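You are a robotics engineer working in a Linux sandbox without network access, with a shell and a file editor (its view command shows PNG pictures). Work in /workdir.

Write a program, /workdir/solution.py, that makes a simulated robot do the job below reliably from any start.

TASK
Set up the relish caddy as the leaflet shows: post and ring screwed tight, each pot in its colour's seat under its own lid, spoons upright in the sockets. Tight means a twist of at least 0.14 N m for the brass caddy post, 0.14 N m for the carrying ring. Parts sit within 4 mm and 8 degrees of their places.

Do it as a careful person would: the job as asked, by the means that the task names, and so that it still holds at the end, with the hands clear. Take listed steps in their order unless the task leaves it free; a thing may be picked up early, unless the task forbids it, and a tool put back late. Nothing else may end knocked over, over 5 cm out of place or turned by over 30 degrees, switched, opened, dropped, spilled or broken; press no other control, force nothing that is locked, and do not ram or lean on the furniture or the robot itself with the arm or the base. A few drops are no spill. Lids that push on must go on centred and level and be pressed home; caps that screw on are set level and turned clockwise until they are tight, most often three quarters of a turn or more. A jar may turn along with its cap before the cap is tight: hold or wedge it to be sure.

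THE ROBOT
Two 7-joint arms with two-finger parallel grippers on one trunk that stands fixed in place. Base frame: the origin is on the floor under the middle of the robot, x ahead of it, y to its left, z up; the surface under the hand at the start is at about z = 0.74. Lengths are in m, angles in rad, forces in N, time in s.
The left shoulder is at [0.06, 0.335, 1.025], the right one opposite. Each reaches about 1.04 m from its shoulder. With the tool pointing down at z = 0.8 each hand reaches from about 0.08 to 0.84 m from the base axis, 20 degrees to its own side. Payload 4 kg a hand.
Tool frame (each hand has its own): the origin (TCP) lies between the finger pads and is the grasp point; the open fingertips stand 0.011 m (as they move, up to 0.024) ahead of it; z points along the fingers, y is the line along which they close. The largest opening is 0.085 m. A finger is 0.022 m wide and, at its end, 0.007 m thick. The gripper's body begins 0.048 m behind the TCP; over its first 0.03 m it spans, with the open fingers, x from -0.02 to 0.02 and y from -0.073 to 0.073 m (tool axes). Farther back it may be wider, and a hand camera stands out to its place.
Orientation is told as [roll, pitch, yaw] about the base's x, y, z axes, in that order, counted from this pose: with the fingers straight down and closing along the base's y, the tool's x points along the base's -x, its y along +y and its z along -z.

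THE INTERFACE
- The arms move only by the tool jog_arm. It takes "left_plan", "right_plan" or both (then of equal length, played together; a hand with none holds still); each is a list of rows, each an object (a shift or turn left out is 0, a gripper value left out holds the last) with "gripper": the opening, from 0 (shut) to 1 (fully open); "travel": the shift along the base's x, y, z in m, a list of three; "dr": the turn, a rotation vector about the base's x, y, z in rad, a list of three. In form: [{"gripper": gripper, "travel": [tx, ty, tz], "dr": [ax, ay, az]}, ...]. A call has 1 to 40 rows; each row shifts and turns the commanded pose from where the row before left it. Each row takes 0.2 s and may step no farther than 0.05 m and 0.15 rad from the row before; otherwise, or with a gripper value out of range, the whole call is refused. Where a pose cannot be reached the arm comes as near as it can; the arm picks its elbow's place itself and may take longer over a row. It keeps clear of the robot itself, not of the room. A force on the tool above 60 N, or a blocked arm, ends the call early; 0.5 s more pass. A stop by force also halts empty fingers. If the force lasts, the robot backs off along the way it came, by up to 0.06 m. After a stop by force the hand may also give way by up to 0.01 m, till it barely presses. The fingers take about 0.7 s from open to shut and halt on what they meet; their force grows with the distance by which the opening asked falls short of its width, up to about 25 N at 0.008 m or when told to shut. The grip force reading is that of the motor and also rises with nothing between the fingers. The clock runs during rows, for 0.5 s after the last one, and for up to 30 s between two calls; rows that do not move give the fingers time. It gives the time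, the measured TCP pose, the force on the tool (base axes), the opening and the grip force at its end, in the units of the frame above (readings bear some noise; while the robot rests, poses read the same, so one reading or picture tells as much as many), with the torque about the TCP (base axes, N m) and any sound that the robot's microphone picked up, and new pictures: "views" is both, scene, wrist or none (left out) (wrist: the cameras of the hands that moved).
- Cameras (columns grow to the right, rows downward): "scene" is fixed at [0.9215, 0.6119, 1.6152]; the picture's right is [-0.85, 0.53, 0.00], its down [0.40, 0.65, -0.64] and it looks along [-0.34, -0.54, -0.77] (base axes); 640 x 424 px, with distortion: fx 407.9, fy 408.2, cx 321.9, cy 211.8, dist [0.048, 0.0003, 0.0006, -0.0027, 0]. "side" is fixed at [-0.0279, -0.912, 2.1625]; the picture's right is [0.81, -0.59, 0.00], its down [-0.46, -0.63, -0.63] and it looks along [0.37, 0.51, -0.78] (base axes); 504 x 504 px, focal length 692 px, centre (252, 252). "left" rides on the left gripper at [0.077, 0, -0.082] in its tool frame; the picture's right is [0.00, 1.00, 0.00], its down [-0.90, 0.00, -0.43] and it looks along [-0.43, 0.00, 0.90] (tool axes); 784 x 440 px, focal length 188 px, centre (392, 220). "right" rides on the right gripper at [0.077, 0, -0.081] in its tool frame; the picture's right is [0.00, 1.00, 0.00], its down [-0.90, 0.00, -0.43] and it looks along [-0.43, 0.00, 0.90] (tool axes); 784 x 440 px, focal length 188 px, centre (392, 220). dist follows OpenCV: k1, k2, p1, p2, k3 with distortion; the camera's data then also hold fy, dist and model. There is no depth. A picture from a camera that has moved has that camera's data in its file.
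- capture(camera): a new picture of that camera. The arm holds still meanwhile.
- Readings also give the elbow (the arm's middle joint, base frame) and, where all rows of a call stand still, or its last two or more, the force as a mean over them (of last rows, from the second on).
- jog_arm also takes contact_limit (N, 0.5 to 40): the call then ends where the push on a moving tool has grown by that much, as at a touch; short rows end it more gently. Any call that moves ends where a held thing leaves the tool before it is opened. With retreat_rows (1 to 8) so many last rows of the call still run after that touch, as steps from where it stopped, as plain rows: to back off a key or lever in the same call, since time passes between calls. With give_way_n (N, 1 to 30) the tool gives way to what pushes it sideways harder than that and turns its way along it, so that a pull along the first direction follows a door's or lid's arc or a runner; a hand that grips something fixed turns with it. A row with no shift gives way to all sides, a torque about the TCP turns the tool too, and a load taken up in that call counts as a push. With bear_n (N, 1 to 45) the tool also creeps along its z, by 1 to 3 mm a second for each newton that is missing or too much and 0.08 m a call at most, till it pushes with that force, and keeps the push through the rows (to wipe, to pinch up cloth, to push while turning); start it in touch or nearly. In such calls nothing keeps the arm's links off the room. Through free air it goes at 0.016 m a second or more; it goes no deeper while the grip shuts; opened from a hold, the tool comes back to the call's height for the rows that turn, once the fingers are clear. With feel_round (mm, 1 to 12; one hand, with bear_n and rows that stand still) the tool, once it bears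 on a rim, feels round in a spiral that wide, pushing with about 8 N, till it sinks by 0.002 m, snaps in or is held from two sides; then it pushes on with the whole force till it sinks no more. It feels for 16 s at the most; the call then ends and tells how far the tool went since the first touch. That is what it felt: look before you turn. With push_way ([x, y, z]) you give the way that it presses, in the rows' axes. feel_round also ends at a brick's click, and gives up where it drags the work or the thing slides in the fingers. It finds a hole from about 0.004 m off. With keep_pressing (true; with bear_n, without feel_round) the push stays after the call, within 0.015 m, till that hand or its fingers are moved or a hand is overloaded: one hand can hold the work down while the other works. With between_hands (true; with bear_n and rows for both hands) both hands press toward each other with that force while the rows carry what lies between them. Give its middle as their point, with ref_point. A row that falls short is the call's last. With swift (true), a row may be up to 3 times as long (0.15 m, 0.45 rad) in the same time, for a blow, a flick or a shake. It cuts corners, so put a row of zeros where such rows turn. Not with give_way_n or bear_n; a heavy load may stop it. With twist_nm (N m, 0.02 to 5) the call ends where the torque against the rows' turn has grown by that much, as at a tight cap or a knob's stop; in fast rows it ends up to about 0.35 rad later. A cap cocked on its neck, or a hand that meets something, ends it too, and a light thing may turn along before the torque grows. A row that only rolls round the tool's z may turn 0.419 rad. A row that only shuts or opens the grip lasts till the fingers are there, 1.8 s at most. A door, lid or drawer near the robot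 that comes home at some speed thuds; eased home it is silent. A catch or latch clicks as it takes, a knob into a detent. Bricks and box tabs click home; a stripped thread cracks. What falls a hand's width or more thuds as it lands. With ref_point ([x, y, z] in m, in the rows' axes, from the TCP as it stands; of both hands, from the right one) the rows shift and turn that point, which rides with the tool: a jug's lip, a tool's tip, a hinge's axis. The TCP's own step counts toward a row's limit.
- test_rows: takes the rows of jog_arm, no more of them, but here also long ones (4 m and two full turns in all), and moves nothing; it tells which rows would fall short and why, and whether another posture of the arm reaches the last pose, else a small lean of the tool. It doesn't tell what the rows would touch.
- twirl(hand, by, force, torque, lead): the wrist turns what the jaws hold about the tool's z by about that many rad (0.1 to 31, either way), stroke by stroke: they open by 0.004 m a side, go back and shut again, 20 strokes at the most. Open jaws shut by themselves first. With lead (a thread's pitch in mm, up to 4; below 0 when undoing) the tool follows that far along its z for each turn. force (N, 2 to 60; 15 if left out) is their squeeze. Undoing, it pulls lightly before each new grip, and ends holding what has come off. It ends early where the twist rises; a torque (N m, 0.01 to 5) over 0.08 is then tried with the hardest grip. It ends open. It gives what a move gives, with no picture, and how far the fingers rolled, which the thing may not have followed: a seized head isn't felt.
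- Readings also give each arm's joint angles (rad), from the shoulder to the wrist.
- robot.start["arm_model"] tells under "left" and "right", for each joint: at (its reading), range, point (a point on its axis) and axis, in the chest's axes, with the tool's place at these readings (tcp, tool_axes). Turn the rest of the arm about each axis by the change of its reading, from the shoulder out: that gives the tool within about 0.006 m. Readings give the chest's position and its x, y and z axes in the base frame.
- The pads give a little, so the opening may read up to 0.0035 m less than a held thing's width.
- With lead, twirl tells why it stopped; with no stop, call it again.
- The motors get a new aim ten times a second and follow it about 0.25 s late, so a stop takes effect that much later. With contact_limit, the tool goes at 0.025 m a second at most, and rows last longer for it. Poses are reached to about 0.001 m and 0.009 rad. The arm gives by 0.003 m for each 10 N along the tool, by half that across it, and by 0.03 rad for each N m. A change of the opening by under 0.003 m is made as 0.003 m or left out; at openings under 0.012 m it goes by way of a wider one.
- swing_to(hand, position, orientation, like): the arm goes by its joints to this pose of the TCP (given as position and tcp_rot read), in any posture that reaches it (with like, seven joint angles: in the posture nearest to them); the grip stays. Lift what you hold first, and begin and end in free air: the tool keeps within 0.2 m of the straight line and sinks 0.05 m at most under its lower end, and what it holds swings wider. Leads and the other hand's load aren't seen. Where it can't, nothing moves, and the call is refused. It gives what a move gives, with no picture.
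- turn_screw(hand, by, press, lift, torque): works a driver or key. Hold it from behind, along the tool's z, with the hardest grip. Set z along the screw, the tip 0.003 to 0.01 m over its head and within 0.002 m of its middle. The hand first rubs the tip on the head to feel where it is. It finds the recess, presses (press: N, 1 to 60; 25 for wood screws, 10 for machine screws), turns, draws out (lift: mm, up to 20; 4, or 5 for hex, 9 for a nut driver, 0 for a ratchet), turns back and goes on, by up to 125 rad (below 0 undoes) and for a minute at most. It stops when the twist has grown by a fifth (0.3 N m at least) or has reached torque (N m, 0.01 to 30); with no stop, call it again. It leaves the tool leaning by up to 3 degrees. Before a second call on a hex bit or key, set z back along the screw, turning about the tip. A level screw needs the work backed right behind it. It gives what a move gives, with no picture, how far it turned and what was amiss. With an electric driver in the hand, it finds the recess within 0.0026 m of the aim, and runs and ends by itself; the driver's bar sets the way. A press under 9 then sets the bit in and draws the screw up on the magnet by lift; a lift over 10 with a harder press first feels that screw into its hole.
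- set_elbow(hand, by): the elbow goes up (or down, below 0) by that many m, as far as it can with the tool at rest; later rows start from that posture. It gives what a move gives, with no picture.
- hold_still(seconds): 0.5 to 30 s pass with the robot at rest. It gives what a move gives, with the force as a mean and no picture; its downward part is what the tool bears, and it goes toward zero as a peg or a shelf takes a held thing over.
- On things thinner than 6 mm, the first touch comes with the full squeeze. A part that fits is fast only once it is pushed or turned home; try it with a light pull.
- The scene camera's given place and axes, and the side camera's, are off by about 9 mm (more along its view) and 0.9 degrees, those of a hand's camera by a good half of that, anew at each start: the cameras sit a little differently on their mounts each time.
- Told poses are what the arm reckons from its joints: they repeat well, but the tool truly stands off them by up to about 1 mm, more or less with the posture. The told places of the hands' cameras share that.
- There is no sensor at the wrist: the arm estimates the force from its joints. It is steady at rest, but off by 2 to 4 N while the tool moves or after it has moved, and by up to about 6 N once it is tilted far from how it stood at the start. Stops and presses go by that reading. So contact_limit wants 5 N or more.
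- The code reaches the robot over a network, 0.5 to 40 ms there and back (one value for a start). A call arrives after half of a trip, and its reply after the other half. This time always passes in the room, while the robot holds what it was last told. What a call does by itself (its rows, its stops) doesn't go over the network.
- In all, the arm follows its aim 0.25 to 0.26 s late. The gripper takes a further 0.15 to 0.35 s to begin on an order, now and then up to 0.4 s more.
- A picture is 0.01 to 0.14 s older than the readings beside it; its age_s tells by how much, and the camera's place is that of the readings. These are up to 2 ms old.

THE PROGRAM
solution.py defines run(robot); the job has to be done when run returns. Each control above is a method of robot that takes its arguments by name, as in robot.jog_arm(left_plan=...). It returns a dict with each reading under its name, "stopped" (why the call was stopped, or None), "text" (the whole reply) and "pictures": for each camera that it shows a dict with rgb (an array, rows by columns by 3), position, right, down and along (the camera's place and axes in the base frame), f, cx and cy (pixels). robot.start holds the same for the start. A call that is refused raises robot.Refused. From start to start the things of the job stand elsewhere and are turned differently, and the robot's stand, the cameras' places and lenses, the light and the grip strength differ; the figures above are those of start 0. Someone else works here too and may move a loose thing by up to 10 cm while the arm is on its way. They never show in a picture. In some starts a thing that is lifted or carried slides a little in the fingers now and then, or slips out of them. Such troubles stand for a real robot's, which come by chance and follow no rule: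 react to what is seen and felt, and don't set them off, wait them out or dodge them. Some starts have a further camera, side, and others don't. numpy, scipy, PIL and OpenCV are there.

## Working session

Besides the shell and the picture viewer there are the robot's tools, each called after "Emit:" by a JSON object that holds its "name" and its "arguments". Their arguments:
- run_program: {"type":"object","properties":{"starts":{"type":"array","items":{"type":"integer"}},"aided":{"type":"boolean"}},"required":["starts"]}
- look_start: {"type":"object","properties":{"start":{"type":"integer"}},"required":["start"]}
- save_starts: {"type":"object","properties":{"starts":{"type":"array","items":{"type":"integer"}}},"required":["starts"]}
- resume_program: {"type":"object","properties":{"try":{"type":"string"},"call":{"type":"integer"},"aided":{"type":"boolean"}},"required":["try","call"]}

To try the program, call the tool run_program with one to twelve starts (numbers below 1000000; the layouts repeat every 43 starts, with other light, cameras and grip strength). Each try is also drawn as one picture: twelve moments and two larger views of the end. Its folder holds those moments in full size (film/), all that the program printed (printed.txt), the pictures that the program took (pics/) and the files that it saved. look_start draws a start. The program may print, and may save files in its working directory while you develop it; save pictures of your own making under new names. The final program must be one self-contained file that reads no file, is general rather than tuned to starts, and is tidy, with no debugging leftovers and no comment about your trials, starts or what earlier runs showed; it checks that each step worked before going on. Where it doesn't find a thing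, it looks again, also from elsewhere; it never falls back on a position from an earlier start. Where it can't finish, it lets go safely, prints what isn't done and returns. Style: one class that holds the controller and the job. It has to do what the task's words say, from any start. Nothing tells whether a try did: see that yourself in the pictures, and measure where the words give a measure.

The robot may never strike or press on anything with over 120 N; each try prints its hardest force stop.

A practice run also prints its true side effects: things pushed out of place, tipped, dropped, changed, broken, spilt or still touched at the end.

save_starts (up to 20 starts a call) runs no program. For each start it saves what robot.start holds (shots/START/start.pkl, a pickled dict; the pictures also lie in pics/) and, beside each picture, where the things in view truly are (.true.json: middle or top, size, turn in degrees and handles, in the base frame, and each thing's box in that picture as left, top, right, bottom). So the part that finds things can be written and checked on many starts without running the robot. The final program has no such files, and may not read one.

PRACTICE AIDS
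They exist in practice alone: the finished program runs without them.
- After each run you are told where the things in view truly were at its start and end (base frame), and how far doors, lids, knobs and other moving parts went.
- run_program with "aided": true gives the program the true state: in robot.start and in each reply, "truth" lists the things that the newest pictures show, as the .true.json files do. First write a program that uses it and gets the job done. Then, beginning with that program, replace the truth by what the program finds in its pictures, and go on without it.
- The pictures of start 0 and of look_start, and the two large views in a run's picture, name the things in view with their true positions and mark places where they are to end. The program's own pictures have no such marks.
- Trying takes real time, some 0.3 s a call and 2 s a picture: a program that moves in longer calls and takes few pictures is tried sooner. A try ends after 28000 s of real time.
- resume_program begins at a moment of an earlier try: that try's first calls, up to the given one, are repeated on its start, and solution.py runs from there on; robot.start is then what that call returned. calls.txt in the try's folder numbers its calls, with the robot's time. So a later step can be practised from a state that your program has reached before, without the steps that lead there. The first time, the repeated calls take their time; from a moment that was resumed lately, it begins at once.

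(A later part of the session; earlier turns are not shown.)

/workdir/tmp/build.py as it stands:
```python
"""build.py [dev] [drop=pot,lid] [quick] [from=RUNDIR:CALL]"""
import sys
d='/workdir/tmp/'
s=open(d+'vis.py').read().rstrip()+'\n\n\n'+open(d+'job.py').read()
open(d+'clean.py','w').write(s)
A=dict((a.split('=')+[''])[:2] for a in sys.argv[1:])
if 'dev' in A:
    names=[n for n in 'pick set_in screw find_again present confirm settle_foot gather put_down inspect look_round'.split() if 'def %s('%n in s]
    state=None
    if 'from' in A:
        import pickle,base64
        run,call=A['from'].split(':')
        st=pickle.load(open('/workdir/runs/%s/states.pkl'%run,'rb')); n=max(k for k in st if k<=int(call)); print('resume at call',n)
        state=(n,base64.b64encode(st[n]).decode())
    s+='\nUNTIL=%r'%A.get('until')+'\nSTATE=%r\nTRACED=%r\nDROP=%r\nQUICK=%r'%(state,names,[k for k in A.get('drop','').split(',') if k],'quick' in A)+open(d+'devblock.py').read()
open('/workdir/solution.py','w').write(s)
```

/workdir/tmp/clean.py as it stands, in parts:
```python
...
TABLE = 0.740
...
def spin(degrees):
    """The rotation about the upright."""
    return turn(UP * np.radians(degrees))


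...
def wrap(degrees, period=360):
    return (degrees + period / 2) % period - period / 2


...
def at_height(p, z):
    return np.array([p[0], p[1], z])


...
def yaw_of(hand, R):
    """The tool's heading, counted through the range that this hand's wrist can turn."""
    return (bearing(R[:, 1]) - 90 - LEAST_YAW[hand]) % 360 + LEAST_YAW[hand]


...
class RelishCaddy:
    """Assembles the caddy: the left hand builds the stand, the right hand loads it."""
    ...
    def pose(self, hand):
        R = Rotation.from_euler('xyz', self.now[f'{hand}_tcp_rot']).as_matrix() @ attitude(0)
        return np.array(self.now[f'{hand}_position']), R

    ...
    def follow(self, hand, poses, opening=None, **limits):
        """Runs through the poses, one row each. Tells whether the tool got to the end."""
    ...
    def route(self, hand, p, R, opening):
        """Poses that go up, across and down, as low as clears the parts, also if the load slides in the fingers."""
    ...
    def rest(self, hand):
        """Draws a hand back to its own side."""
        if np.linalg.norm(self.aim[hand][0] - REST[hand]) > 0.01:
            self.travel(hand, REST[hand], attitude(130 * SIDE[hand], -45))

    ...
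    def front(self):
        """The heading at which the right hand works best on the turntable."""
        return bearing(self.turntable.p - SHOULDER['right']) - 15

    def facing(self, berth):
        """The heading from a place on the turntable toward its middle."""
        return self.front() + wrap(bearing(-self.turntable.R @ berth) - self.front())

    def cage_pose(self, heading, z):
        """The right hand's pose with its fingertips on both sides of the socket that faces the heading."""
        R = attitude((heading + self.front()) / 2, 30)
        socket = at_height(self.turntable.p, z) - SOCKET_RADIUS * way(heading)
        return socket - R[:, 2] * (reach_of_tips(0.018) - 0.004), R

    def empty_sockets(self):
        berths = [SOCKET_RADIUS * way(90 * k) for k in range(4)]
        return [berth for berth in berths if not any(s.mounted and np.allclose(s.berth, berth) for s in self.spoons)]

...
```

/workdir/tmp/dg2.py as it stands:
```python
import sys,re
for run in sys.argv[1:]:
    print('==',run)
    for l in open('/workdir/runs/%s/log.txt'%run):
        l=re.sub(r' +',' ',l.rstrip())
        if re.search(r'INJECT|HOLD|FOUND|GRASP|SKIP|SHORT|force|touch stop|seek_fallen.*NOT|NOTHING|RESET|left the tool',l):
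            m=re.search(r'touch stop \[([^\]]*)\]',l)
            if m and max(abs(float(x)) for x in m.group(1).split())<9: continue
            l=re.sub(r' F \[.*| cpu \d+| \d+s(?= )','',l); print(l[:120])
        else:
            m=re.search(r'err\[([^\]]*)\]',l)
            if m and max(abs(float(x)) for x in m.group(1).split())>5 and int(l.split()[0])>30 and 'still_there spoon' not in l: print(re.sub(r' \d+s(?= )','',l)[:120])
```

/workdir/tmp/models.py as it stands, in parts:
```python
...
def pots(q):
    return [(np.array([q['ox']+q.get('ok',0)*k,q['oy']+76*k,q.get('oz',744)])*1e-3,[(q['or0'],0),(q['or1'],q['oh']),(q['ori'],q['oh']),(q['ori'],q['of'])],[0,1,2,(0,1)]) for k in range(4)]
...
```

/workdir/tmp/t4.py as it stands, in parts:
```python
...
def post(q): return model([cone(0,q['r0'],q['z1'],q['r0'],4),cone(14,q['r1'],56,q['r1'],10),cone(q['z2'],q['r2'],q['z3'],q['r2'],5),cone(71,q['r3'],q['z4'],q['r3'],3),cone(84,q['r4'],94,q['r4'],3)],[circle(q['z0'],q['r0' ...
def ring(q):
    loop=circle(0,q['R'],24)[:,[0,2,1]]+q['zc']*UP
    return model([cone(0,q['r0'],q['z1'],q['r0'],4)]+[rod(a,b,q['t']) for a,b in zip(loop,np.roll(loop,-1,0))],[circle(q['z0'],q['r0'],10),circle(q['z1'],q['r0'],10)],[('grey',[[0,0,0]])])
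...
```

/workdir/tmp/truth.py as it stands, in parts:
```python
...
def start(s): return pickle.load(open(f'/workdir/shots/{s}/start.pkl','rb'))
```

```bash
cd /workdir && python3 tmp/dg2.py 028_start54 028_start56 028_start57 028_start59 028_start60 028_start61 | head -70; grep -h "twirl" runs/028_start54/log.txt | cut -c1-260
```

```text
== 028_start54
== 028_start56
== 028_start57
== 028_start59
 | 365 jog_arm stopped in row 4 (right hand): the held thing left the tool; the commanded pose is now the measured one
365 SHORT right [-0.6 0.4 -0.7] [0.178, 0.667, -0.461, 2.101, 1.719, 0.518, 1.052] o 0.0
373 FOUND blue lid [544.6 -148.1 759.0] standing
== 028_start60
32 seek ring ok 0.62/0.99/1.00 err[6.0 5.7 1.0] dyaw -1.4
305 FOUND yellow pot [682.5 -332.0 771.5] standing
== 028_start61
269 RESET right [1.377, 0.773, 0.963, 1.651, 2.332, -0.761, 0.311] look_from
271 RESET done True [-1.011, 0.55, -1.555, 1.677, 0.553, 1.468, 2.532]
   | 94 twirl fingers rolled: 0.035 | strokes: 2 | stopped: the twist at the wrist rose to the torque asked for
   | 144 twirl fingers rolled: 0.017 | strokes: 2 | stopped: the twist at the wrist rose to the torque asked for
```

View /workdir/runs/028_start60/film.png

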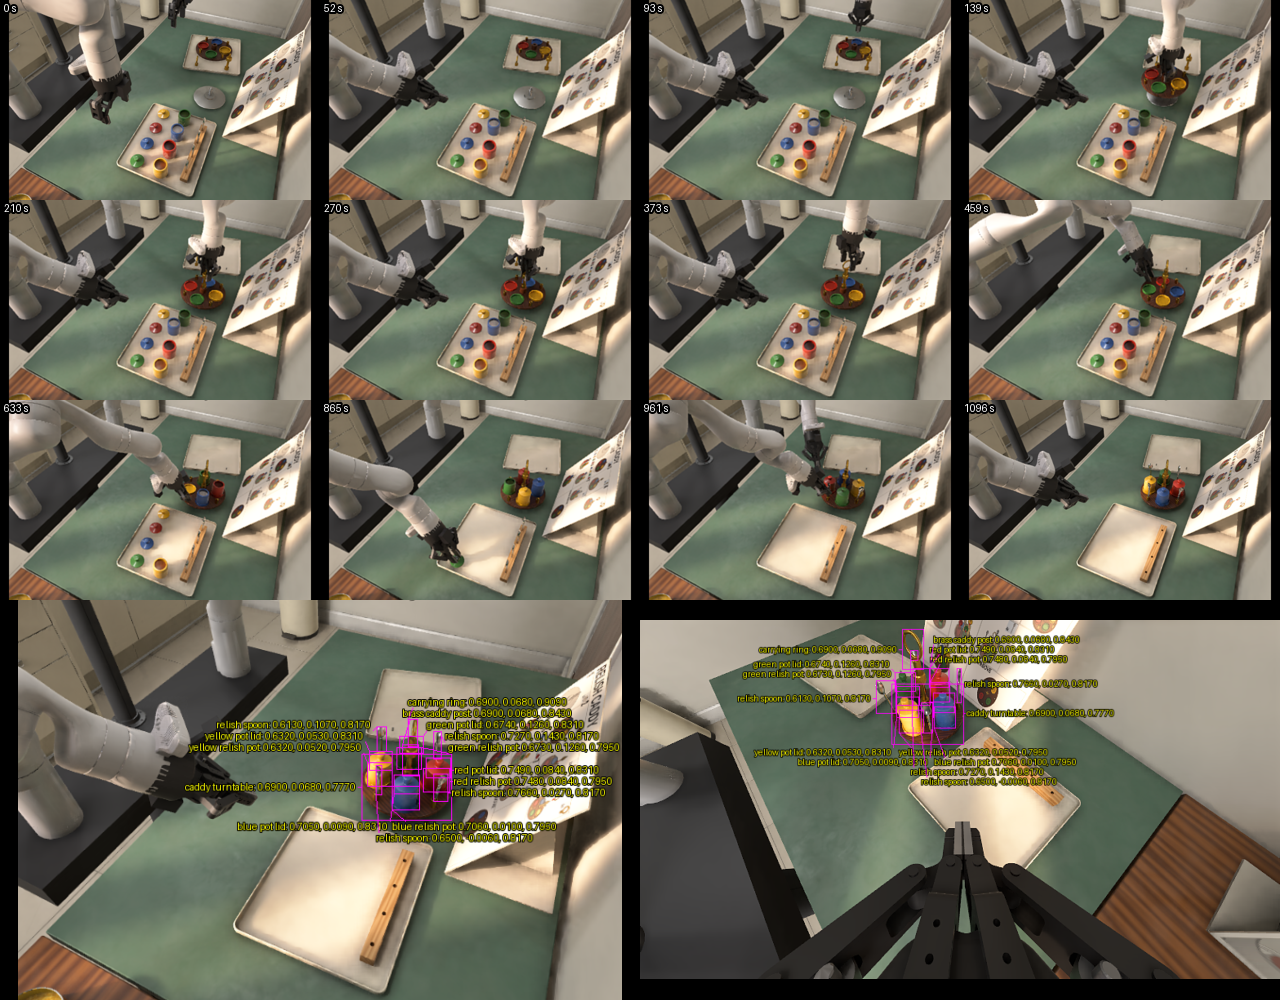

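```bash
cd /workdir && python3 tmp/build.py && cp tmp/job.py tmp/job_v28.py && cp tmp/vis.py tmp/vis_v28.py && cp tmp/devblock.py tmp/devblock_v28.py && grep -n "truth\|open(\|pickle\|print(" solution.py; md5sum solution.py; ls runs/028_start60
```

```text
1649:                print('Trouble while letting go:', trouble)
1659:            print('Stopped:', trouble)
1662:        print('Not done: ' + ', '.join(undone) if undone else 'The caddy is set up.')
94c6c963197b6fcd80bc1aed223da2ca  solution.py
calls.txt
film
film.png
log.txt
pics
printed.txt
shots.pkl
solution.py
states.pkl
```

Emit:
{"name": "run_program", "arguments": {"starts": [62,63,64,65,66,67,68,69,70,71]}}

```text
start 62: the program ran to its end; ended at 1040 s after 547 calls; force stops 0; side effects: none; picture: runs/029_start62/film.png
truly, at the start (base frame, m): caddy foot middle [0.594, 0.134, 0.773], turned 154.0 degrees; caddy turntable middle [0.601, 0.461, 0.761], turned -53.0 degrees; red relish pot middle [0.63, -0.198, 0.771], turned -90.0 degrees; red pot lid middle [0.54, -0.122, 0.759], turned -90.0 degrees; green relish pot middle [0.63, -0.046, 0.771], turned -90.0 degrees; green pot lid middle [0.54, -0.274, 0.759], turned -90.0 degrees; yellow relish pot middle [0.63, -0.274, 0.771], turned -90.0 degrees; yellow pot lid middle [0.54, -0.046, 0.759], turned -90.0 degrees; blue relish pot middle [0.63, -0.122, 0.771], turned -90.0 degrees; blue pot lid middle [0.54, -0.198, 0.759], turned -90.0 degrees; relish spoon middle [0.712, -0.07, 0.793], turned -90.0 degrees; relish spoon middle [0.712, -0.13, 0.793], turned -90.0 degrees; relish spoon middle [0.712, -0.19, 0.793], turned -90.0 degrees; relish spoon middle [0.712, -0.25, 0.793], turned -90.0 degrees; brass caddy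 post middle [0.681, 0.314, 0.791], turned -88.0 degrees; carrying ring middle [0.531, 0.309, 0.771], turned -88.0 degrees
truly, at the end (base frame, m): caddy foot middle [0.594, 0.135, 0.773], turned 149.0 degrees; caddy turntable middle [0.594, 0.134, 0.777], turned 161.0 degrees; red relish pot middle [0.649, 0.16, 0.795], turned 113.0 degrees; red pot lid middle [0.65, 0.159, 0.831], turned 113.0 degrees; green relish pot middle [0.569, 0.189, 0.795], turned -159.0 degrees; green pot lid middle [0.57, 0.189, 0.831], turned -158.0 degrees; yellow relish pot middle [0.539, 0.109, 0.795], turned -65.0 degrees; yellow pot lid middle [0.54, 0.11, 0.831], turned -64.0 degrees; blue relish pot middle [0.619, 0.079, 0.795], turned 24.0 degrees; blue pot lid middle [0.619, 0.079, 0.831], turned 25.0 degrees; relish spoon middle [0.517, 0.159, 0.817], turned -143.0 degrees; relish spoon middle [0.619, 0.214, 0.817], turned 127.0 degrees; relish spoon middle [0.674, 0.109, 0.817], turned 43.0 degrees; relish spoon middle [0.566, 0.055, 0.817], turned -44.0 degrees; brass caddy post middle [0.594, 0.135, 0.843], turned 167.0 degrees; carrying ring middle [0.594, 0.135, 0.909], turned 105.0 degrees
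The caddy is set up.

start 63: the program ran to its end; ended at 1045 s after 535 calls; force stops 0; side effects: none; picture: runs/029_start63/film.png
truly, at the start (base frame, m): caddy foot middle [0.671, 0.138, 0.773], turned 28.0 degrees; caddy turntable middle [0.615, 0.465, 0.761], turned -55.0 degrees; red relish pot middle [0.631, -0.21, 0.771], turned -92.0 degrees; red pot lid middle [0.544, -0.13, 0.759], turned -92.0 degrees; green relish pot middle [0.636, -0.058, 0.771], turned -92.0 degrees; green pot lid middle [0.539, -0.282, 0.759], turned -92.0 degrees; yellow relish pot middle [0.629, -0.285, 0.771], turned -92.0 degrees; yellow pot lid middle [0.547, -0.055, 0.759], turned -92.0 degrees; blue relish pot middle [0.634, -0.134, 0.771], turned -92.0 degrees; blue pot lid middle [0.541, -0.206, 0.759], turned -92.0 degrees; relish spoon middle [0.718, -0.084, 0.793], turned -92.0 degrees; relish spoon middle [0.716, -0.144, 0.793], turned -92.0 degrees; relish spoon middle [0.714, -0.204, 0.793], turned -92.0 degrees; relish spoon middle [0.712, -0.264, 0.793], turned -92.0 degrees; brass caddy post middle [0.69, 0.315, 0.791], turned -90.0 degrees; carrying ring middle [0.54, 0.315, 0.771], turned -90.0 degrees
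truly, at the end (base frame, m): caddy foot middle [0.671, 0.139, 0.773], turned 24.0 degrees; caddy turntable middle [0.672, 0.139, 0.777], turned 157.0 degrees; red relish pot middle [0.729, 0.161, 0.795], turned 106.0 degrees; red pot lid middle [0.729, 0.16, 0.831], turned 106.0 degrees; green relish pot middle [0.651, 0.195, 0.795], turned -165.0 degrees; green pot lid middle [0.651, 0.194, 0.831], turned -164.0 degrees; yellow relish pot middle [0.615, 0.117, 0.795], turned -70.0 degrees; yellow pot lid middle [0.616, 0.118, 0.831], turned -70.0 degrees; blue relish pot middle [0.693, 0.082, 0.795], turned 15.0 degrees; blue pot lid middle [0.693, 0.082, 0.831], turned 20.0 degrees; relish spoon middle [0.593, 0.174, 0.817], turned -147.0 degrees; relish spoon middle [0.708, 0.215, 0.817], turned 123.0 degrees; relish spoon middle [0.751, 0.104, 0.817], turned 33.0 degrees; relish spoon middle [0.639, 0.059, 0.817], turned -49.0 degrees; brass caddy post middle [0.671, 0.139, 0.843], turned 166.0 degrees; carrying ring middle [0.671, 0.139, 0.909], turned 106.0 degrees
The caddy is set up.

start 64: the program ran to its end; ended at 1064 s after 534 calls; force stops 0; side effects: none; picture: runs/029_start64/film.png
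truly, at the start (base frame, m): caddy foot middle [0.683, 0.136, 0.773], turned 137.0 degrees; caddy turntable middle [0.669, 0.495, 0.761], turned -55.0 degrees; red relish pot middle [0.682, -0.198, 0.771], turned -87.0 degrees; red pot lid middle [0.589, -0.127, 0.759], turned -87.0 degrees; green relish pot middle [0.675, -0.047, 0.771], turned -87.0 degrees; green pot lid middle [0.596, -0.279, 0.759], turned -87.0 degrees; yellow relish pot middle [0.686, -0.274, 0.771], turned -87.0 degrees; yellow pot lid middle [0.585, -0.051, 0.759], turned -87.0 degrees; blue relish pot middle [0.679, -0.123, 0.771], turned -87.0 degrees; blue pot lid middle [0.593, -0.203, 0.759], turned -87.0 degrees; relish spoon middle [0.758, -0.067, 0.793], turned -87.0 degrees; relish spoon middle [0.761, -0.126, 0.793], turned -87.0 degrees; relish spoon middle [0.764, -0.186, 0.793], turned -87.0 degrees; relish spoon middle [0.767, -0.246, 0.793], turned -87.0 degrees; brass caddy post middle [0.745, 0.345, 0.791], turned -90.0 degrees; carrying ring middle [0.595, 0.344, 0.771], turned -90.0 degrees
truly, at the end (base frame, m): caddy foot middle [0.717, 0.205, 0.773], turned 132.0 degrees; caddy turntable middle [0.717, 0.205, 0.777], turned 158.0 degrees; red relish pot middle [0.773, 0.228, 0.795], turned 114.0 degrees; red pot lid middle [0.774, 0.227, 0.831], turned 113.0 degrees; green relish pot middle [0.694, 0.261, 0.795], turned -157.0 degrees; green pot lid middle [0.695, 0.26, 0.831], turned -158.0 degrees; yellow relish pot middle [0.661, 0.182, 0.795], turned -64.0 degrees; yellow pot lid middle [0.662, 0.183, 0.831], turned -63.0 degrees; blue relish pot middle [0.74, 0.149, 0.795], turned 25.0 degrees; blue pot lid middle [0.74, 0.148, 0.831], turned 25.0 degrees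; relish spoon middle [0.637, 0.238, 0.817], turned -146.0 degrees; relish spoon middle [0.749, 0.285, 0.817], turned 147.0 degrees; relish spoon middle [0.796, 0.177, 0.817], turned 46.0 degrees; relish spoon middle [0.687, 0.128, 0.817], turned -42.0 degrees; brass caddy post middle [0.717, 0.205, 0.843], turned 166.0 degrees; carrying ring middle [0.717, 0.205, 0.909], turned 104.0 degrees
The caddy is set up.

start 65: the program ran to its end; ended at 1005 s after 531 calls; force stops 0; side effects: none; picture: runs/029_start65/film.png
truly, at the start (base frame, m): caddy foot middle [0.629, 0.168, 0.773], turned -9.0 degrees; caddy turntable middle [0.594, 0.494, 0.761], turned -51.0 degrees; red relish pot middle [0.63, -0.148, 0.771], turned -90.0 degrees; red pot lid middle [0.54, -0.072, 0.759], turned -90.0 degrees; green relish pot middle [0.63, 0.004, 0.771], turned -90.0 degrees; green pot lid middle [0.54, -0.224, 0.759], turned -90.0 degrees; yellow relish pot middle [0.63, -0.224, 0.771], turned -90.0 degrees; yellow pot lid middle [0.54, 0.004, 0.759], turned -90.0 degrees; blue relish pot middle [0.63, -0.072, 0.771], turned -90.0 degrees; blue pot lid middle [0.54, -0.148, 0.759], turned -90.0 degrees; relish spoon middle [0.712, -0.02, 0.793], turned -90.0 degrees; relish spoon middle [0.712, -0.08, 0.793], turned -90.0 degrees; relish spoon middle [0.712, -0.14, 0.793], turned -90.0 degrees; relish spoon middle [0.712, -0.2, 0.793], turned -90.0 degrees; brass caddy post middle [0.68, 0.351, 0.791], turned -86.0 degrees; carrying ring middle [0.531, 0.339, 0.771], turned -86.0 degrees
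truly, at the end (base frame, m): caddy foot middle [0.629, 0.168, 0.773], turned -14.0 degrees; caddy turntable middle [0.63, 0.167, 0.777], turned 160.0 degrees; red relish pot middle [0.685, 0.192, 0.795], turned 111.0 degrees; red pot lid middle [0.686, 0.191, 0.831], turned 111.0 degrees; green relish pot middle [0.606, 0.223, 0.795], turned -139.0 degrees; green pot lid middle [0.607, 0.222, 0.831], turned -159.0 degrees; yellow relish pot middle [0.574, 0.143, 0.795], turned -66.0 degrees; yellow pot lid middle [0.575, 0.144, 0.831], turned -65.0 degrees; blue relish pot middle [0.654, 0.112, 0.795], turned 23.0 degrees; blue pot lid middle [0.654, 0.111, 0.831], turned 24.0 degrees; relish spoon middle [0.548, 0.195, 0.817], turned -144.0 degrees; relish spoon middle [0.656, 0.247, 0.817], turned 126.0 degrees; relish spoon middle [0.71, 0.141, 0.817], turned 43.0 degrees; relish spoon middle [0.599, 0.088, 0.817], turned -43.0 degrees; brass caddy post middle [0.629, 0.168, 0.843], turned 170.0 degrees; carrying ring middle [0.629, 0.168, 0.909], turned 105.0 degrees
The caddy is set up.

start 66: the program ran to its end; ended at 1102 s after 565 calls; force stops 0; side effects: none; picture: runs/029_start66/film.png
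truly, at the start (base frame, m): caddy foot middle [0.686, 0.143, 0.773], turned -82.0 degrees; caddy turntable middle [0.67, 0.455, 0.761], turned -55.0 degrees; red relish pot middle [0.68, -0.217, 0.771], turned -90.0 degrees; red pot lid middle [0.59, -0.14, 0.759], turned -90.0 degrees; green relish pot middle [0.681, -0.065, 0.771], turned -90.0 degrees; green pot lid middle [0.59, -0.292, 0.759], turned -90.0 degrees; yellow relish pot middle [0.68, -0.293, 0.771], turned -90.0 degrees; yellow pot lid middle [0.591, -0.064, 0.759], turned -90.0 degrees; blue relish pot middle [0.68, -0.141, 0.771], turned -90.0 degrees; blue pot lid middle [0.59, -0.216, 0.759], turned -90.0 degrees; relish spoon middle [0.763, -0.089, 0.793], turned -90.0 degrees; relish spoon middle [0.763, -0.149, 0.793], turned -90.0 degrees; relish spoon middle [0.762, -0.209, 0.793], turned -90.0 degrees; relish spoon middle [0.762, -0.269, 0.793], turned -90.0 degrees; brass caddy post middle [0.744, 0.304, 0.791], turned -90.0 degrees; carrying ring middle [0.594, 0.305, 0.771], turned -90.0 degrees
truly, at the end (base frame, m): caddy foot middle [0.686, 0.143, 0.773], turned -82.0 degrees; caddy turntable middle [0.686, 0.143, 0.777], turned 157.0 degrees; red relish pot middle [0.743, 0.165, 0.795], turned 110.0 degrees; red pot lid middle [0.743, 0.164, 0.831], turned 109.0 degrees; green relish pot middle [0.665, 0.199, 0.795], turned -163.0 degrees; green pot lid middle [0.665, 0.198, 0.831], turned -163.0 degrees; yellow relish pot middle [0.63, 0.122, 0.795], turned -76.0 degrees; yellow pot lid middle [0.631, 0.122, 0.831], turned -67.0 degrees; blue relish pot middle [0.707, 0.086, 0.795], turned 20.0 degrees; blue pot lid middle [0.707, 0.086, 0.831], turned 21.0 degrees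; relish spoon middle [0.612, 0.176, 0.817], turned -147.0 degrees; relish spoon middle [0.72, 0.223, 0.817], turned 124.0 degrees; relish spoon middle [0.766, 0.109, 0.817], turned 39.0 degrees; relish spoon middle [0.651, 0.065, 0.817], turned -48.0 degrees; brass caddy post middle [0.686, 0.143, 0.843], turned 168.0 degrees; carrying ring middle [0.686, 0.143, 0.909], turned 112.0 degrees
The caddy is set up.

start 67: the program ran to its end; ended at 611 s after 224 calls; force stops 0; side effects: none; picture: runs/029_start67/film.png
truly, at the start (base frame, m): caddy foot middle [0.597, 0.232, 0.773], turned 155.0 degrees; caddy turntable middle [0.611, 0.555, 0.761], turned -56.0 degrees; red relish pot middle [0.63, -0.098, 0.771], turned -90.0 degrees; red pot lid middle [0.54, -0.022, 0.759], turned -90.0 degrees; green relish pot middle [0.63, 0.054, 0.771], turned -90.0 degrees; green pot lid middle [0.54, -0.174, 0.759], turned -90.0 degrees; yellow relish pot middle [0.63, -0.174, 0.771], turned -90.0 degrees; yellow pot lid middle [0.54, 0.054, 0.759], turned -90.0 degrees; blue relish pot middle [0.63, -0.022, 0.771], turned -90.0 degrees; blue pot lid middle [0.54, -0.098, 0.759], turned -90.0 degrees; relish spoon middle [0.712, 0.03, 0.793], turned -90.0 degrees; relish spoon middle [0.712, -0.03, 0.793], turned -90.0 degrees; relish spoon middle [0.712, -0.09, 0.793], turned -90.0 degrees; relish spoon middle [0.712, -0.15, 0.793], turned -90.0 degrees; brass caddy post middle [0.682, 0.404, 0.791], turned -91.0 degrees; carrying ring middle [0.532, 0.407, 0.771], turned -91.0 degrees
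truly, at the end (base frame, m): caddy foot middle [0.515, 0.253, 0.773], turned 155.0 degrees; caddy turntable middle [0.515, 0.253, 0.777], turned -84.0 degrees; red relish pot middle [0.63, -0.098, 0.771], turned -90.0 degrees; red pot lid middle [0.54, -0.022, 0.759], turned -90.0 degrees; green relish pot middle [0.63, 0.054, 0.771], turned -90.0 degrees; green pot lid middle [0.54, -0.174, 0.759], turned -90.0 degrees; yellow relish pot middle [0.63, -0.174, 0.771], turned -90.0 degrees; yellow pot lid middle [0.54, 0.054, 0.759], turned -90.0 degrees; blue relish pot middle [0.63, -0.022, 0.771], turned -90.0 degrees; blue pot lid middle [0.54, -0.098, 0.759], turned -90.0 degrees; relish spoon middle [0.712, 0.03, 0.793], turned -90.0 degrees; relish spoon middle [0.712, -0.03, 0.793], turned -90.0 degrees; relish spoon middle [0.712, -0.09, 0.793], turned -90.0 degrees; relish spoon middle [0.712, -0.15, 0.793], turned -90.0 degrees; brass caddy post middle [0.515, 0.253, 0.843], turned 167.0 degrees; carrying ring middle [0.515, 0.253, 0.909], turned 109.0 degrees
Stopped: the turntable does not turn as it should
Not done: yellow pot, blue pot, red pot, green pot, yellow lid, blue lid, red lid, green lid, spoon 1, spoon 2, spoon 3, spoon 4

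start 68: the program ran to its end; ended at 1045 s after 526 calls; force stops 0; side effects: none; picture: runs/029_start68/film.png
truly, at the start (base frame, m): caddy foot middle [0.639, 0.138, 0.773], turned -107.0 degrees; caddy turntable middle [0.593, 0.467, 0.761], turned -49.0 degrees; red relish pot middle [0.634, -0.203, 0.771], turned -90.0 degrees; red pot lid middle [0.544, -0.127, 0.759], turned -90.0 degrees; green relish pot middle [0.634, -0.051, 0.771], turned -90.0 degrees; green pot lid middle [0.544, -0.279, 0.759], turned -90.0 degrees; yellow relish pot middle [0.634, -0.279, 0.771], turned -90.0 degrees; yellow pot lid middle [0.544, -0.051, 0.759], turned -90.0 degrees; blue relish pot middle [0.634, -0.127, 0.771], turned -90.0 degrees; blue pot lid middle [0.544, -0.203, 0.759], turned -90.0 degrees; relish spoon middle [0.716, -0.075, 0.793], turned -90.0 degrees; relish spoon middle [0.716, -0.135, 0.793], turned -90.0 degrees; relish spoon middle [0.716, -0.195, 0.793], turned -90.0 degrees; relish spoon middle [0.716, -0.255, 0.793], turned -90.0 degrees; brass caddy post middle [0.683, 0.325, 0.791], turned -84.0 degrees; carrying ring middle [0.534, 0.31, 0.771], turned -84.0 degrees
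truly, at the end (base frame, m): caddy foot middle [0.64, 0.138, 0.773], turned -114.0 degrees; caddy turntable middle [0.64, 0.138, 0.777], turned 158.0 degrees; red relish pot middle [0.696, 0.161, 0.795], turned 110.0 degrees; red pot lid middle [0.697, 0.16, 0.831], turned 110.0 degrees; green relish pot middle [0.618, 0.194, 0.795], turned -162.0 degrees; green pot lid middle [0.619, 0.194, 0.831], turned -161.0 degrees; yellow relish pot middle [0.584, 0.115, 0.795], turned -68.0 degrees; yellow pot lid middle [0.585, 0.116, 0.831], turned -67.0 degrees; blue relish pot middle [0.663, 0.082, 0.795], turned 21.0 degrees; blue pot lid middle [0.663, 0.081, 0.831], turned 22.0 degrees; relish spoon middle [0.561, 0.171, 0.817], turned -146.0 degrees; relish spoon middle [0.674, 0.215, 0.817], turned 134.0 degrees; relish spoon middle [0.715, 0.105, 0.817], turned 37.0 degrees; relish spoon middle [0.608, 0.059, 0.817], turned -46.0 degrees; brass caddy post middle [0.64, 0.138, 0.843], turned 169.0 degrees; carrying ring middle [0.64, 0.138, 0.909], turned 102.0 degrees
The caddy is set up.

start 69: the program ran to its end; ended at 1145 s after 584 calls; force stops 0; side effects: none; picture: runs/029_start69/film.png
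truly, at the start (base frame, m): caddy foot middle [0.589, 0.112, 0.773], turned 145.0 degrees; caddy turntable middle [0.615, 0.472, 0.761], turned -52.0 degrees; red relish pot middle [0.63, -0.198, 0.771], turned -90.0 degrees; red pot lid middle [0.54, -0.122, 0.759], turned -90.0 degrees; green relish pot middle [0.63, -0.046, 0.771], turned -90.0 degrees; green pot lid middle [0.54, -0.274, 0.759], turned -90.0 degrees; yellow relish pot middle [0.63, -0.274, 0.771], turned -90.0 degrees; yellow pot lid middle [0.54, -0.046, 0.759], turned -90.0 degrees; blue relish pot middle [0.63, -0.122, 0.771], turned -90.0 degrees; blue pot lid middle [0.54, -0.198, 0.759], turned -90.0 degrees; relish spoon middle [0.712, -0.07, 0.793], turned -90.0 degrees; relish spoon middle [0.712, -0.13, 0.793], turned -90.0 degrees; relish spoon middle [0.712, -0.19, 0.793], turned -90.0 degrees; relish spoon middle [0.712, -0.25, 0.793], turned -90.0 degrees; brass caddy post middle [0.696, 0.326, 0.791], turned -87.0 degrees; carrying ring middle [0.546, 0.319, 0.771], turned -87.0 degrees
truly, at the end (base frame, m): caddy foot middle [0.67, 0.101, 0.773], turned 144.0 degrees; caddy turntable middle [0.671, 0.101, 0.777], turned 154.0 degrees; red relish pot middle [0.728, 0.12, 0.795], turned 105.0 degrees; red pot lid middle [0.729, 0.119, 0.831], turned 106.0 degrees; green relish pot middle [0.652, 0.158, 0.795], turned -157.0 degrees; green pot lid middle [0.653, 0.158, 0.831], turned -165.0 degrees; yellow relish pot middle [0.614, 0.082, 0.795], turned -72.0 degrees; yellow pot lid middle [0.614, 0.083, 0.831], turned -71.0 degrees; blue relish pot middle [0.69, 0.043, 0.795], turned 21.0 degrees; blue pot lid middle [0.689, 0.043, 0.831], turned 18.0 degrees; relish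 spoon middle [0.598, 0.136, 0.817], turned -149.0 degrees; relish spoon middle [0.704, 0.178, 0.817], turned 143.0 degrees; relish spoon middle [0.749, 0.066, 0.817], turned 33.0 degrees; relish spoon middle [0.636, 0.026, 0.817], turned -50.0 degrees; brass caddy post middle [0.67, 0.101, 0.843], turned 172.0 degrees; carrying ring middle [0.67, 0.101, 0.909], turned 110.0 degrees
The caddy is set up.

start 70: the program ran to its end; ended at 1149 s after 587 calls; force stops 0; side effects: none; picture: runs/029_start70/film.png
truly, at the start (base frame, m): caddy foot middle [0.639, 0.09, 0.773], turned -154.0 degrees; caddy turntable middle [0.658, 0.446, 0.761], turned -52.0 degrees; red relish pot middle [0.68, -0.248, 0.771], turned -90.0 degrees; red pot lid middle [0.59, -0.172, 0.759], turned -90.0 degrees; green relish pot middle [0.68, -0.096, 0.771], turned -90.0 degrees; green pot lid middle [0.59, -0.324, 0.759], turned -90.0 degrees; yellow relish pot middle [0.68, -0.324, 0.771], turned -90.0 degrees; yellow pot lid middle [0.59, -0.096, 0.759], turned -90.0 degrees; blue relish pot middle [0.68, -0.172, 0.771], turned -90.0 degrees; blue pot lid middle [0.59, -0.248, 0.759], turned -90.0 degrees; relish spoon middle [0.762, -0.12, 0.793], turned -90.0 degrees; relish spoon middle [0.762, -0.18, 0.793], turned -90.0 degrees; relish spoon middle [0.762, -0.24, 0.793], turned -90.0 degrees; relish spoon middle [0.762, -0.3, 0.793], turned -90.0 degrees; brass caddy post middle [0.74, 0.299, 0.791], turned -87.0 degrees; carrying ring middle [0.59, 0.292, 0.771], turned -87.0 degrees
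truly, at the end (base frame, m): caddy foot middle [0.573, 0.122, 0.773], turned -159.0 degrees; caddy turntable middle [0.573, 0.122, 0.777], turned 160.0 degrees; red relish pot middle [0.629, 0.147, 0.795], turned 112.0 degrees; red pot lid middle [0.63, 0.146, 0.831], turned 112.0 degrees; green relish pot middle [0.549, 0.177, 0.795], turned -159.0 degrees; green pot lid middle [0.55, 0.177, 0.831], turned -159.0 degrees; yellow relish pot middle [0.518, 0.098, 0.795], turned -66.0 degrees; yellow pot lid middle [0.519, 0.098, 0.831], turned -65.0 degrees; blue relish pot middle [0.598, 0.067, 0.795], turned 23.0 degrees; blue pot lid middle [0.597, 0.066, 0.831], turned 24.0 degrees; relish spoon middle [0.496, 0.154, 0.817], turned -144.0 degrees; relish spoon middle [0.599, 0.202, 0.817], turned 126.0 degrees; relish spoon middle [0.655, 0.092, 0.817], turned 41.0 degrees; relish spoon middle [0.544, 0.043, 0.817], turned -43.0 degrees; brass caddy post middle [0.573, 0.122, 0.843], turned 167.0 degrees; carrying ring middle [0.573, 0.122, 0.909], turned 103.0 degrees
The caddy is set up.

start 71: the program ran to its end; ended at 1203 s after 598 calls; force stops 0; side effects: none; picture: runs/029_start71/film.png
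truly, at the start (base frame, m): caddy foot middle [0.611, 0.03, 0.773], turned -63.0 degrees; caddy turntable middle [0.654, 0.384, 0.761], turned -50.0 degrees; red relish pot middle [0.68, -0.298, 0.771], turned -90.0 degrees; red pot lid middle [0.59, -0.222, 0.759], turned -90.0 degrees; green relish pot middle [0.68, -0.146, 0.771], turned -90.0 degrees; green pot lid middle [0.59, -0.374, 0.759], turned -90.0 degrees; yellow relish pot middle [0.68, -0.374, 0.771], turned -90.0 degrees; yellow pot lid middle [0.59, -0.146, 0.759], turned -90.0 degrees; blue relish pot middle [0.68, -0.222, 0.771], turned -90.0 degrees; blue pot lid middle [0.59, -0.298, 0.759], turned -90.0 degrees; relish spoon middle [0.762, -0.17, 0.793], turned -90.0 degrees; relish spoon middle [0.762, -0.23, 0.793], turned -90.0 degrees; relish spoon middle [0.762, -0.29, 0.793], turned -90.0 degrees; relish spoon middle [0.762, -0.35, 0.793], turned -90.0 degrees; brass caddy post middle [0.743, 0.242, 0.791], turned -85.0 degrees; carrying ring middle [0.593, 0.228, 0.771], turned -85.0 degrees
truly, at the end (base frame, m): caddy foot middle [0.611, 0.03, 0.773], turned -63.0 degrees; caddy turntable middle [0.612, 0.03, 0.777], turned 152.0 degrees; red relish pot middle [0.67, 0.047, 0.795], turned 100.0 degrees; red pot lid middle [0.67, 0.046, 0.831], turned 104.0 degrees; green relish pot middle [0.595, 0.088, 0.795], turned -165.0 degrees; green pot lid middle [0.595, 0.087, 0.831], turned -168.0 degrees; yellow relish pot middle [0.554, 0.013, 0.795], turned -68.0 degrees; yellow pot lid middle [0.555, 0.014, 0.831], turned -72.0 degrees; blue relish pot middle [0.629, -0.028, 0.795], turned 16.0 degrees; blue pot lid middle [0.628, -0.029, 0.831], turned 16.0 degrees; relish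 spoon middle [0.534, 0.069, 0.817], turned -151.0 degrees; relish spoon middle [0.648, 0.106, 0.817], turned 119.0 degrees; relish spoon middle [0.688, -0.007, 0.817], turned 32.0 degrees; relish spoon middle [0.572, -0.044, 0.817], turned -51.0 degrees; brass caddy post middle [0.611, 0.03, 0.843], turned 175.0 degrees; carrying ring middle [0.611, 0.03, 0.909], turned 108.0 degrees
The caddy is set up.
```

```bash
cd /workdir && md5sum solution.py && ls runs/029_start67 runs/029_start67/pics | tr '\n' ' ' | cut -c1-900; echo; head -c 600 runs/029_start67/calls.txt; echo ...; tail -n 64 runs/029_start67/calls.txt | cut -c1-200
```

```text
94c6c963197b6fcd80bc1aed223da2ca  solution.py
runs/029_start67: calls.txt film film.png pics printed.txt solution.py  runs/029_start67/pics: 000_left.json 000_left.png 000_right.json 000_right.png 000_scene.json 000_scene.png 000_side.json 000_side.png 007_right.json 007_right.png 009_right.json 009_right.png 012_right.json 012_right.png 014_right.json 014_right.png 017_right.json 017_right.png 019_right.json 019_right.png 021_right.json 021_right.png 024_right.json 024_right.png 029_left.json 029_left.png 031_left.json 031_left.png 034_left.json 034_left.png 036_left.json 036_left.png 039_left.json 039_left.png 041_left.json 041_left.png 044_left.json 044_left.png 046_left.json 046_left.png 050_left.json 050_left.png 053_left.json 053_left.png 057_right.json 057_right.png 058_left.json 058_left.png 068_left.json 068_left.png 070_left.json 070_left.png 072_left.json 072_left.png 075_left.json 075_left.png 078_left.json 078_left.png 

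1 1.3 s jog_arm
2 18.5 s swing_to
3 24.2 s jog_arm
4 26.9 s jog_arm
5 27.0 s capture
6 29.2 s jog_arm
7 29.2 s capture
8 37.4 s jog_arm
9 37.4 s capture
10 40.4 s jog_arm
11 40.4 s capture
12 43.8 s jog_arm
13 43.8 s capture
14 46.4 s jog_arm
15 46.4 s capture
16 48.5 s jog_arm
17 48.5 s capture
18 50.6 s jog_arm
19 50.6 s capture
20 71.2 s jog_arm
21 76.3 s jog_arm
22 76.3 s capture
23 78.9 s jog_arm
24 78.9 s capture
25 98.4 s jog_arm
26 98.5 s capture
27 101.5 s jog_arm
28 101.5 s capture
29 104.5 s jog_arm
30 104.5 s capture
31 107.9 s jog_arm
32 107.9 s capture
33 112.4 s jog_arm
34 112.4...
161 443.7 s jog_arm
162 444.4 s jog_arm
163 445.1 s jog_arm
164 445.8 s jog_arm
165 447.6 s jog_arm
166 452.0 s jog_arm
167 458.3 s jog_arm
168 459.6 s jog_arm
169 464.8 s jog_arm
170 466.7 s jog_arm
171 471.6 s jog_arm
172 472.9 s jog_arm
173 478.0 s jog_arm
174 479.9 s jog_arm
175 484.9 s jog_arm
176 486.6 s jog_arm
177 491.7 s jog_arm
178 493.4 s jog_arm
179 500.4 s jog_arm
180 502.3 s jog_arm
181 507.4 s jog_arm
182 509.1 s jog_arm
183 516.1 s jog_arm
184 517.4 s jog_arm
185 522.5 s jog_arm
186 524.0 s jog_arm
187 529.8 s jog_arm
188 531.1 s jog_arm
189 536.2 s jog_arm
190 537.7 s jog_arm
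191 542.6 s jog_arm
192 543.9 s jog_arm
193 549.1 s jog_arm
194 550.8 s jog_arm
195 555.4 s jog_arm
196 566.9 s twirl
197 568.0 s jog_arm
198 569.3 s jog_arm
199 569.4 s capture
200 573.7 s jog_arm
201 573.7 s capture
202 577.9 s jog_arm
203 581.4 s jog_arm
204 589.0 s jog_arm
205 591.3 s jog_arm
206 592.5 s jog_arm
207 597.4 s jog_arm
208 598.7 s jog_arm
209 599.4 s jog_arm
210 600.6 s jog_arm
211 601.5 s jog_arm
212 601.5 s capture
213 603.1 s jog_arm
214 603.8 s jog_arm
215 604.6 s jog_arm
216 605.3 s jog_arm
217 606.0 s jog_arm
218 606.7 s jog_arm
219 607.4 s jog_arm
220 608.2 s jog_arm
221 608.9 s jog_arm
222 609.6 s jog_arm
223 610.4 s jog_arm
224 611.1 s jog_arm
```

View /workdir/runs/029_start67/film.png

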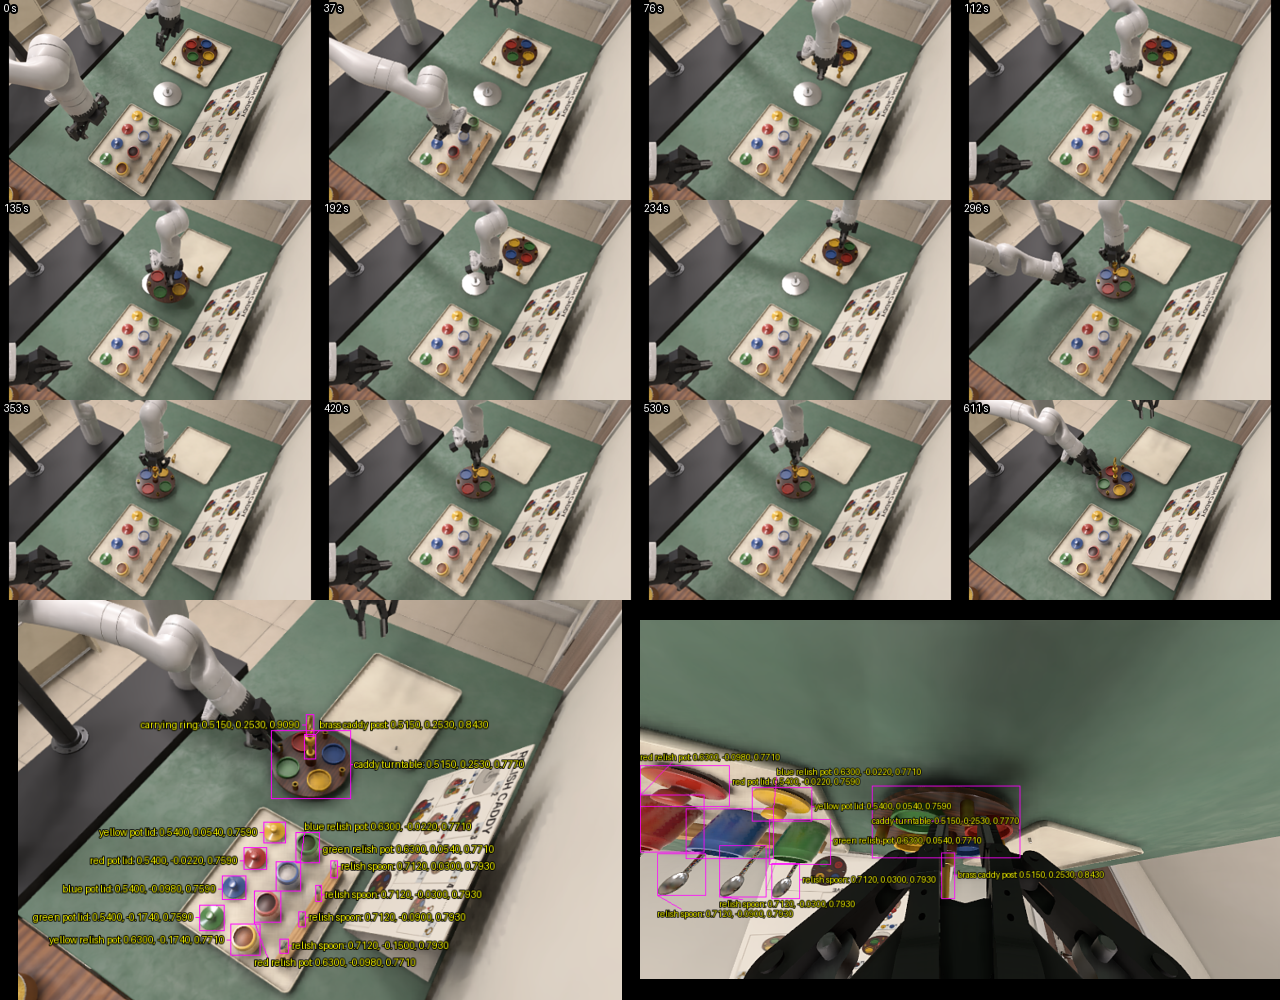

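```bash
cd /workdir && cat > solution.py <<'EOF'
def run(robot):
    print(robot.start['text'][:1500])
    for rows in ([{'travel':[0,0,0.02]}]*3, [{'travel':[0,0,0.02]}]*3, [{'travel':[-0.01,-0.01,0.02]}]*3):
        r = robot.jog_arm(right_plan=rows)
        print('---', r['stopped'], r['right_position'], r['right_tcp_rot'], r['right_wrist_force'], r['right_joint angles'], r['right_elbow'])
        print([l for l in r['text'].split('\n') if not l.startswith(('left_','right_','chest'))])
EOF
```

```text
(no output)
```

Emit:
{"name": "resume_program", "arguments": {"try": "029_start67", "call": 213}}

```text
start 67: the program ran to its end; ended at 605 s after 3 calls; force stops 0; side effects: none; picture: runs/030_start67/film.png
truly, at the start (base frame, m): caddy foot middle [0.597, 0.232, 0.773], turned 155.0 degrees; caddy turntable middle [0.611, 0.555, 0.761], turned -56.0 degrees; red relish pot middle [0.63, -0.098, 0.771], turned -90.0 degrees; red pot lid middle [0.54, -0.022, 0.759], turned -90.0 degrees; green relish pot middle [0.63, 0.054, 0.771], turned -90.0 degrees; green pot lid middle [0.54, -0.174, 0.759], turned -90.0 degrees; yellow relish pot middle [0.63, -0.174, 0.771], turned -90.0 degrees; yellow pot lid middle [0.54, 0.054, 0.759], turned -90.0 degrees; blue relish pot middle [0.63, -0.022, 0.771], turned -90.0 degrees; blue pot lid middle [0.54, -0.098, 0.759], turned -90.0 degrees; relish spoon middle [0.712, 0.03, 0.793], turned -90.0 degrees; relish spoon middle [0.712, -0.03, 0.793], turned -90.0 degrees; relish spoon middle [0.712, -0.09, 0.793], turned -90.0 degrees; relish spoon middle [0.712, -0.15, 0.793], turned -90.0 degrees; brass caddy post middle [0.682, 0.404, 0.791], turned -91.0 degrees; carrying ring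 middle [0.532, 0.407, 0.771], turned -91.0 degrees
truly, at the end (base frame, m): caddy foot middle [0.515, 0.253, 0.773], turned 155.0 degrees; caddy turntable middle [0.515, 0.253, 0.777], turned -84.0 degrees; red relish pot middle [0.63, -0.098, 0.771], turned -90.0 degrees; red pot lid middle [0.54, -0.022, 0.759], turned -90.0 degrees; green relish pot middle [0.63, 0.054, 0.771], turned -90.0 degrees; green pot lid middle [0.54, -0.174, 0.759], turned -90.0 degrees; yellow relish pot middle [0.63, -0.174, 0.771], turned -90.0 degrees; yellow pot lid middle [0.54, 0.054, 0.759], turned -90.0 degrees; blue relish pot middle [0.63, -0.022, 0.771], turned -90.0 degrees; blue pot lid middle [0.54, -0.098, 0.759], turned -90.0 degrees; relish spoon middle [0.712, 0.03, 0.793], turned -90.0 degrees; relish spoon middle [0.712, -0.03, 0.793], turned -90.0 degrees; relish spoon middle [0.712, -0.09, 0.793], turned -90.0 degrees; relish spoon middle [0.712, -0.15, 0.793], turned -90.0 degrees; brass caddy post middle [0.515, 0.253, 0.843], turned 167.0 degrees; carrying ring middle [0.515, 0.253, 0.909], turned 109.0 degrees
time_s: 603.1
left_position: [0.5202, 0.5205, 0.9803]
left_tcp_rot: [0.0, 0.78, 2.265]
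left_wrist_force: [0.6, -1.7, 0.0]
left_torque: [0.09, 0.13, 0.07]
left_opening: 0.0387
left_finger_force: 0.0
left_joint angles: [-1.244, 0.658, -0.649, 1.609, -0.471, 1.038, 1.833]
left_elbow: [0.135, 0.573, 1.3597]
right_position: [0.4197, 0.2336, 0.8134]
right_tcp_rot: [-0.003, -0.529, 0.414]
right_wrist_force: [-1.1, -0.5, 1.8]
right_torque: [-0.11, -0.34, -0.03]
right_opening: 0.026
right_finger_force: 0.1
right_joint angles: [1.773, 1.25, 1.326, 1.503, -1.267, 0.834, -3.058]
right_elbow: [-0.0111, 0.0649, 1.1522]
right hand out of reach, approached as far as the arm can: row 1 (row 1: the arm would meet the robot's body; short by 0.032 m and 0.0 rad)
right joints allow a turn about the tool's z of: [0.0, 0.0]
chest position: [-0.0001, -0.0001, 1.0248]
chest axes: [[1.0, 0.0, 0.0], [0.0, 1.0, 0.0], [0.0, 0.0, 1.0]]
--- None [0.4197, 0.2336, 0.8134] [-0.003, -0.529, 0.414] [-1.1, -0.5, 1.8] [1.773, 1.25, 1.326, 1.503, -1.267, 0.834, -3.058] [-0.0111, 0.0649, 1.1522]
['time_s: 603.8', "right hand out of reach, approached as far as the arm can: row 1 (row 1: the arm would meet the robot's body; short by 0.02 m and 0.0 rad)", "right joints allow a turn about the tool's z of: [0.0, 0.0]"]
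--- None [0.4197, 0.2336, 0.8134] [-0.003, -0.529, 0.414] [-1.2, -0.5, 1.8] [1.773, 1.25, 1.326, 1.503, -1.267, 0.834, -3.058] [-0.0111, 0.0649, 1.1522]
['time_s: 604.6', "right hand out of reach, approached as far as the arm can: row 1 (row 1: the arm would meet the robot's body; short by 0.02 m and 0.0 rad)", "right joints allow a turn about the tool's z of: [0.0, 0.0]"]
--- None [0.4197, 0.2336, 0.8134] [-0.003, -0.529, 0.414] [-1.1, -0.5, 1.8] [1.773, 1.25, 1.326, 1.503, -1.267, 0.834, -3.058] [-0.0111, 0.0649, 1.1522]
['time_s: 605.3', "right hand out of reach, approached as far as the arm can: row 1 (row 1: the arm would meet the robot's body; short by 0.024 m and 0.0 rad)", "right joints allow a turn about the tool's z of: [0.0, 0.0]"]
```

```bash
cd /workdir && cp tmp/clean.py solution.py && cat >> solution.py <<'EOF'


def run(robot):
    job = RelishCaddy(robot)
    def show(tag):
        n = job.now; print(tag, n['right_position'], 'yaw %.0f' % yaw_of('right', job.pose('right')[1]), n['right_joint angles'], n['right_elbow'], [l[:110] for l in n['text'].split('\n') if not l.startswith(('left', 'right_', 'chest', 'time', 'right joints'))])
    show('start')
    t = [t for t in robot.start['truth'] if t['name'] == 'caddy turntable'][0]; print(t['yaw'])
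    job.turntable.p, job.turntable.R = at_height(t['centre'], .76), spin(t['yaw'])
    job.ring.p = at_height(t['centre'], .881); job.post.p = at_height(t['centre'], .796)
    job.rest('right'); show('rest'); job.rest('left')
    print('front', job.front(), [job.facing(s) for s in job.empty_sockets()], [job.facing(p.berth) for p in job.pots])
    needed = wrap(job.front() - job.facing(job.pots[3].berth))
    start = min((job.facing(s) for s in job.empty_sockets()), key=lambda a: abs(a + np.clip(needed, -100, 100) / 2 - job.front()))
    poses = job.route('right', *job.cage_pose(start, TABLE + 0.088), 0.026)
    for k in range(0, len(poses), 3):
        job.follow('right', poses[k:k + 3]); show(k)
EOF
```

```text
(no output)
```

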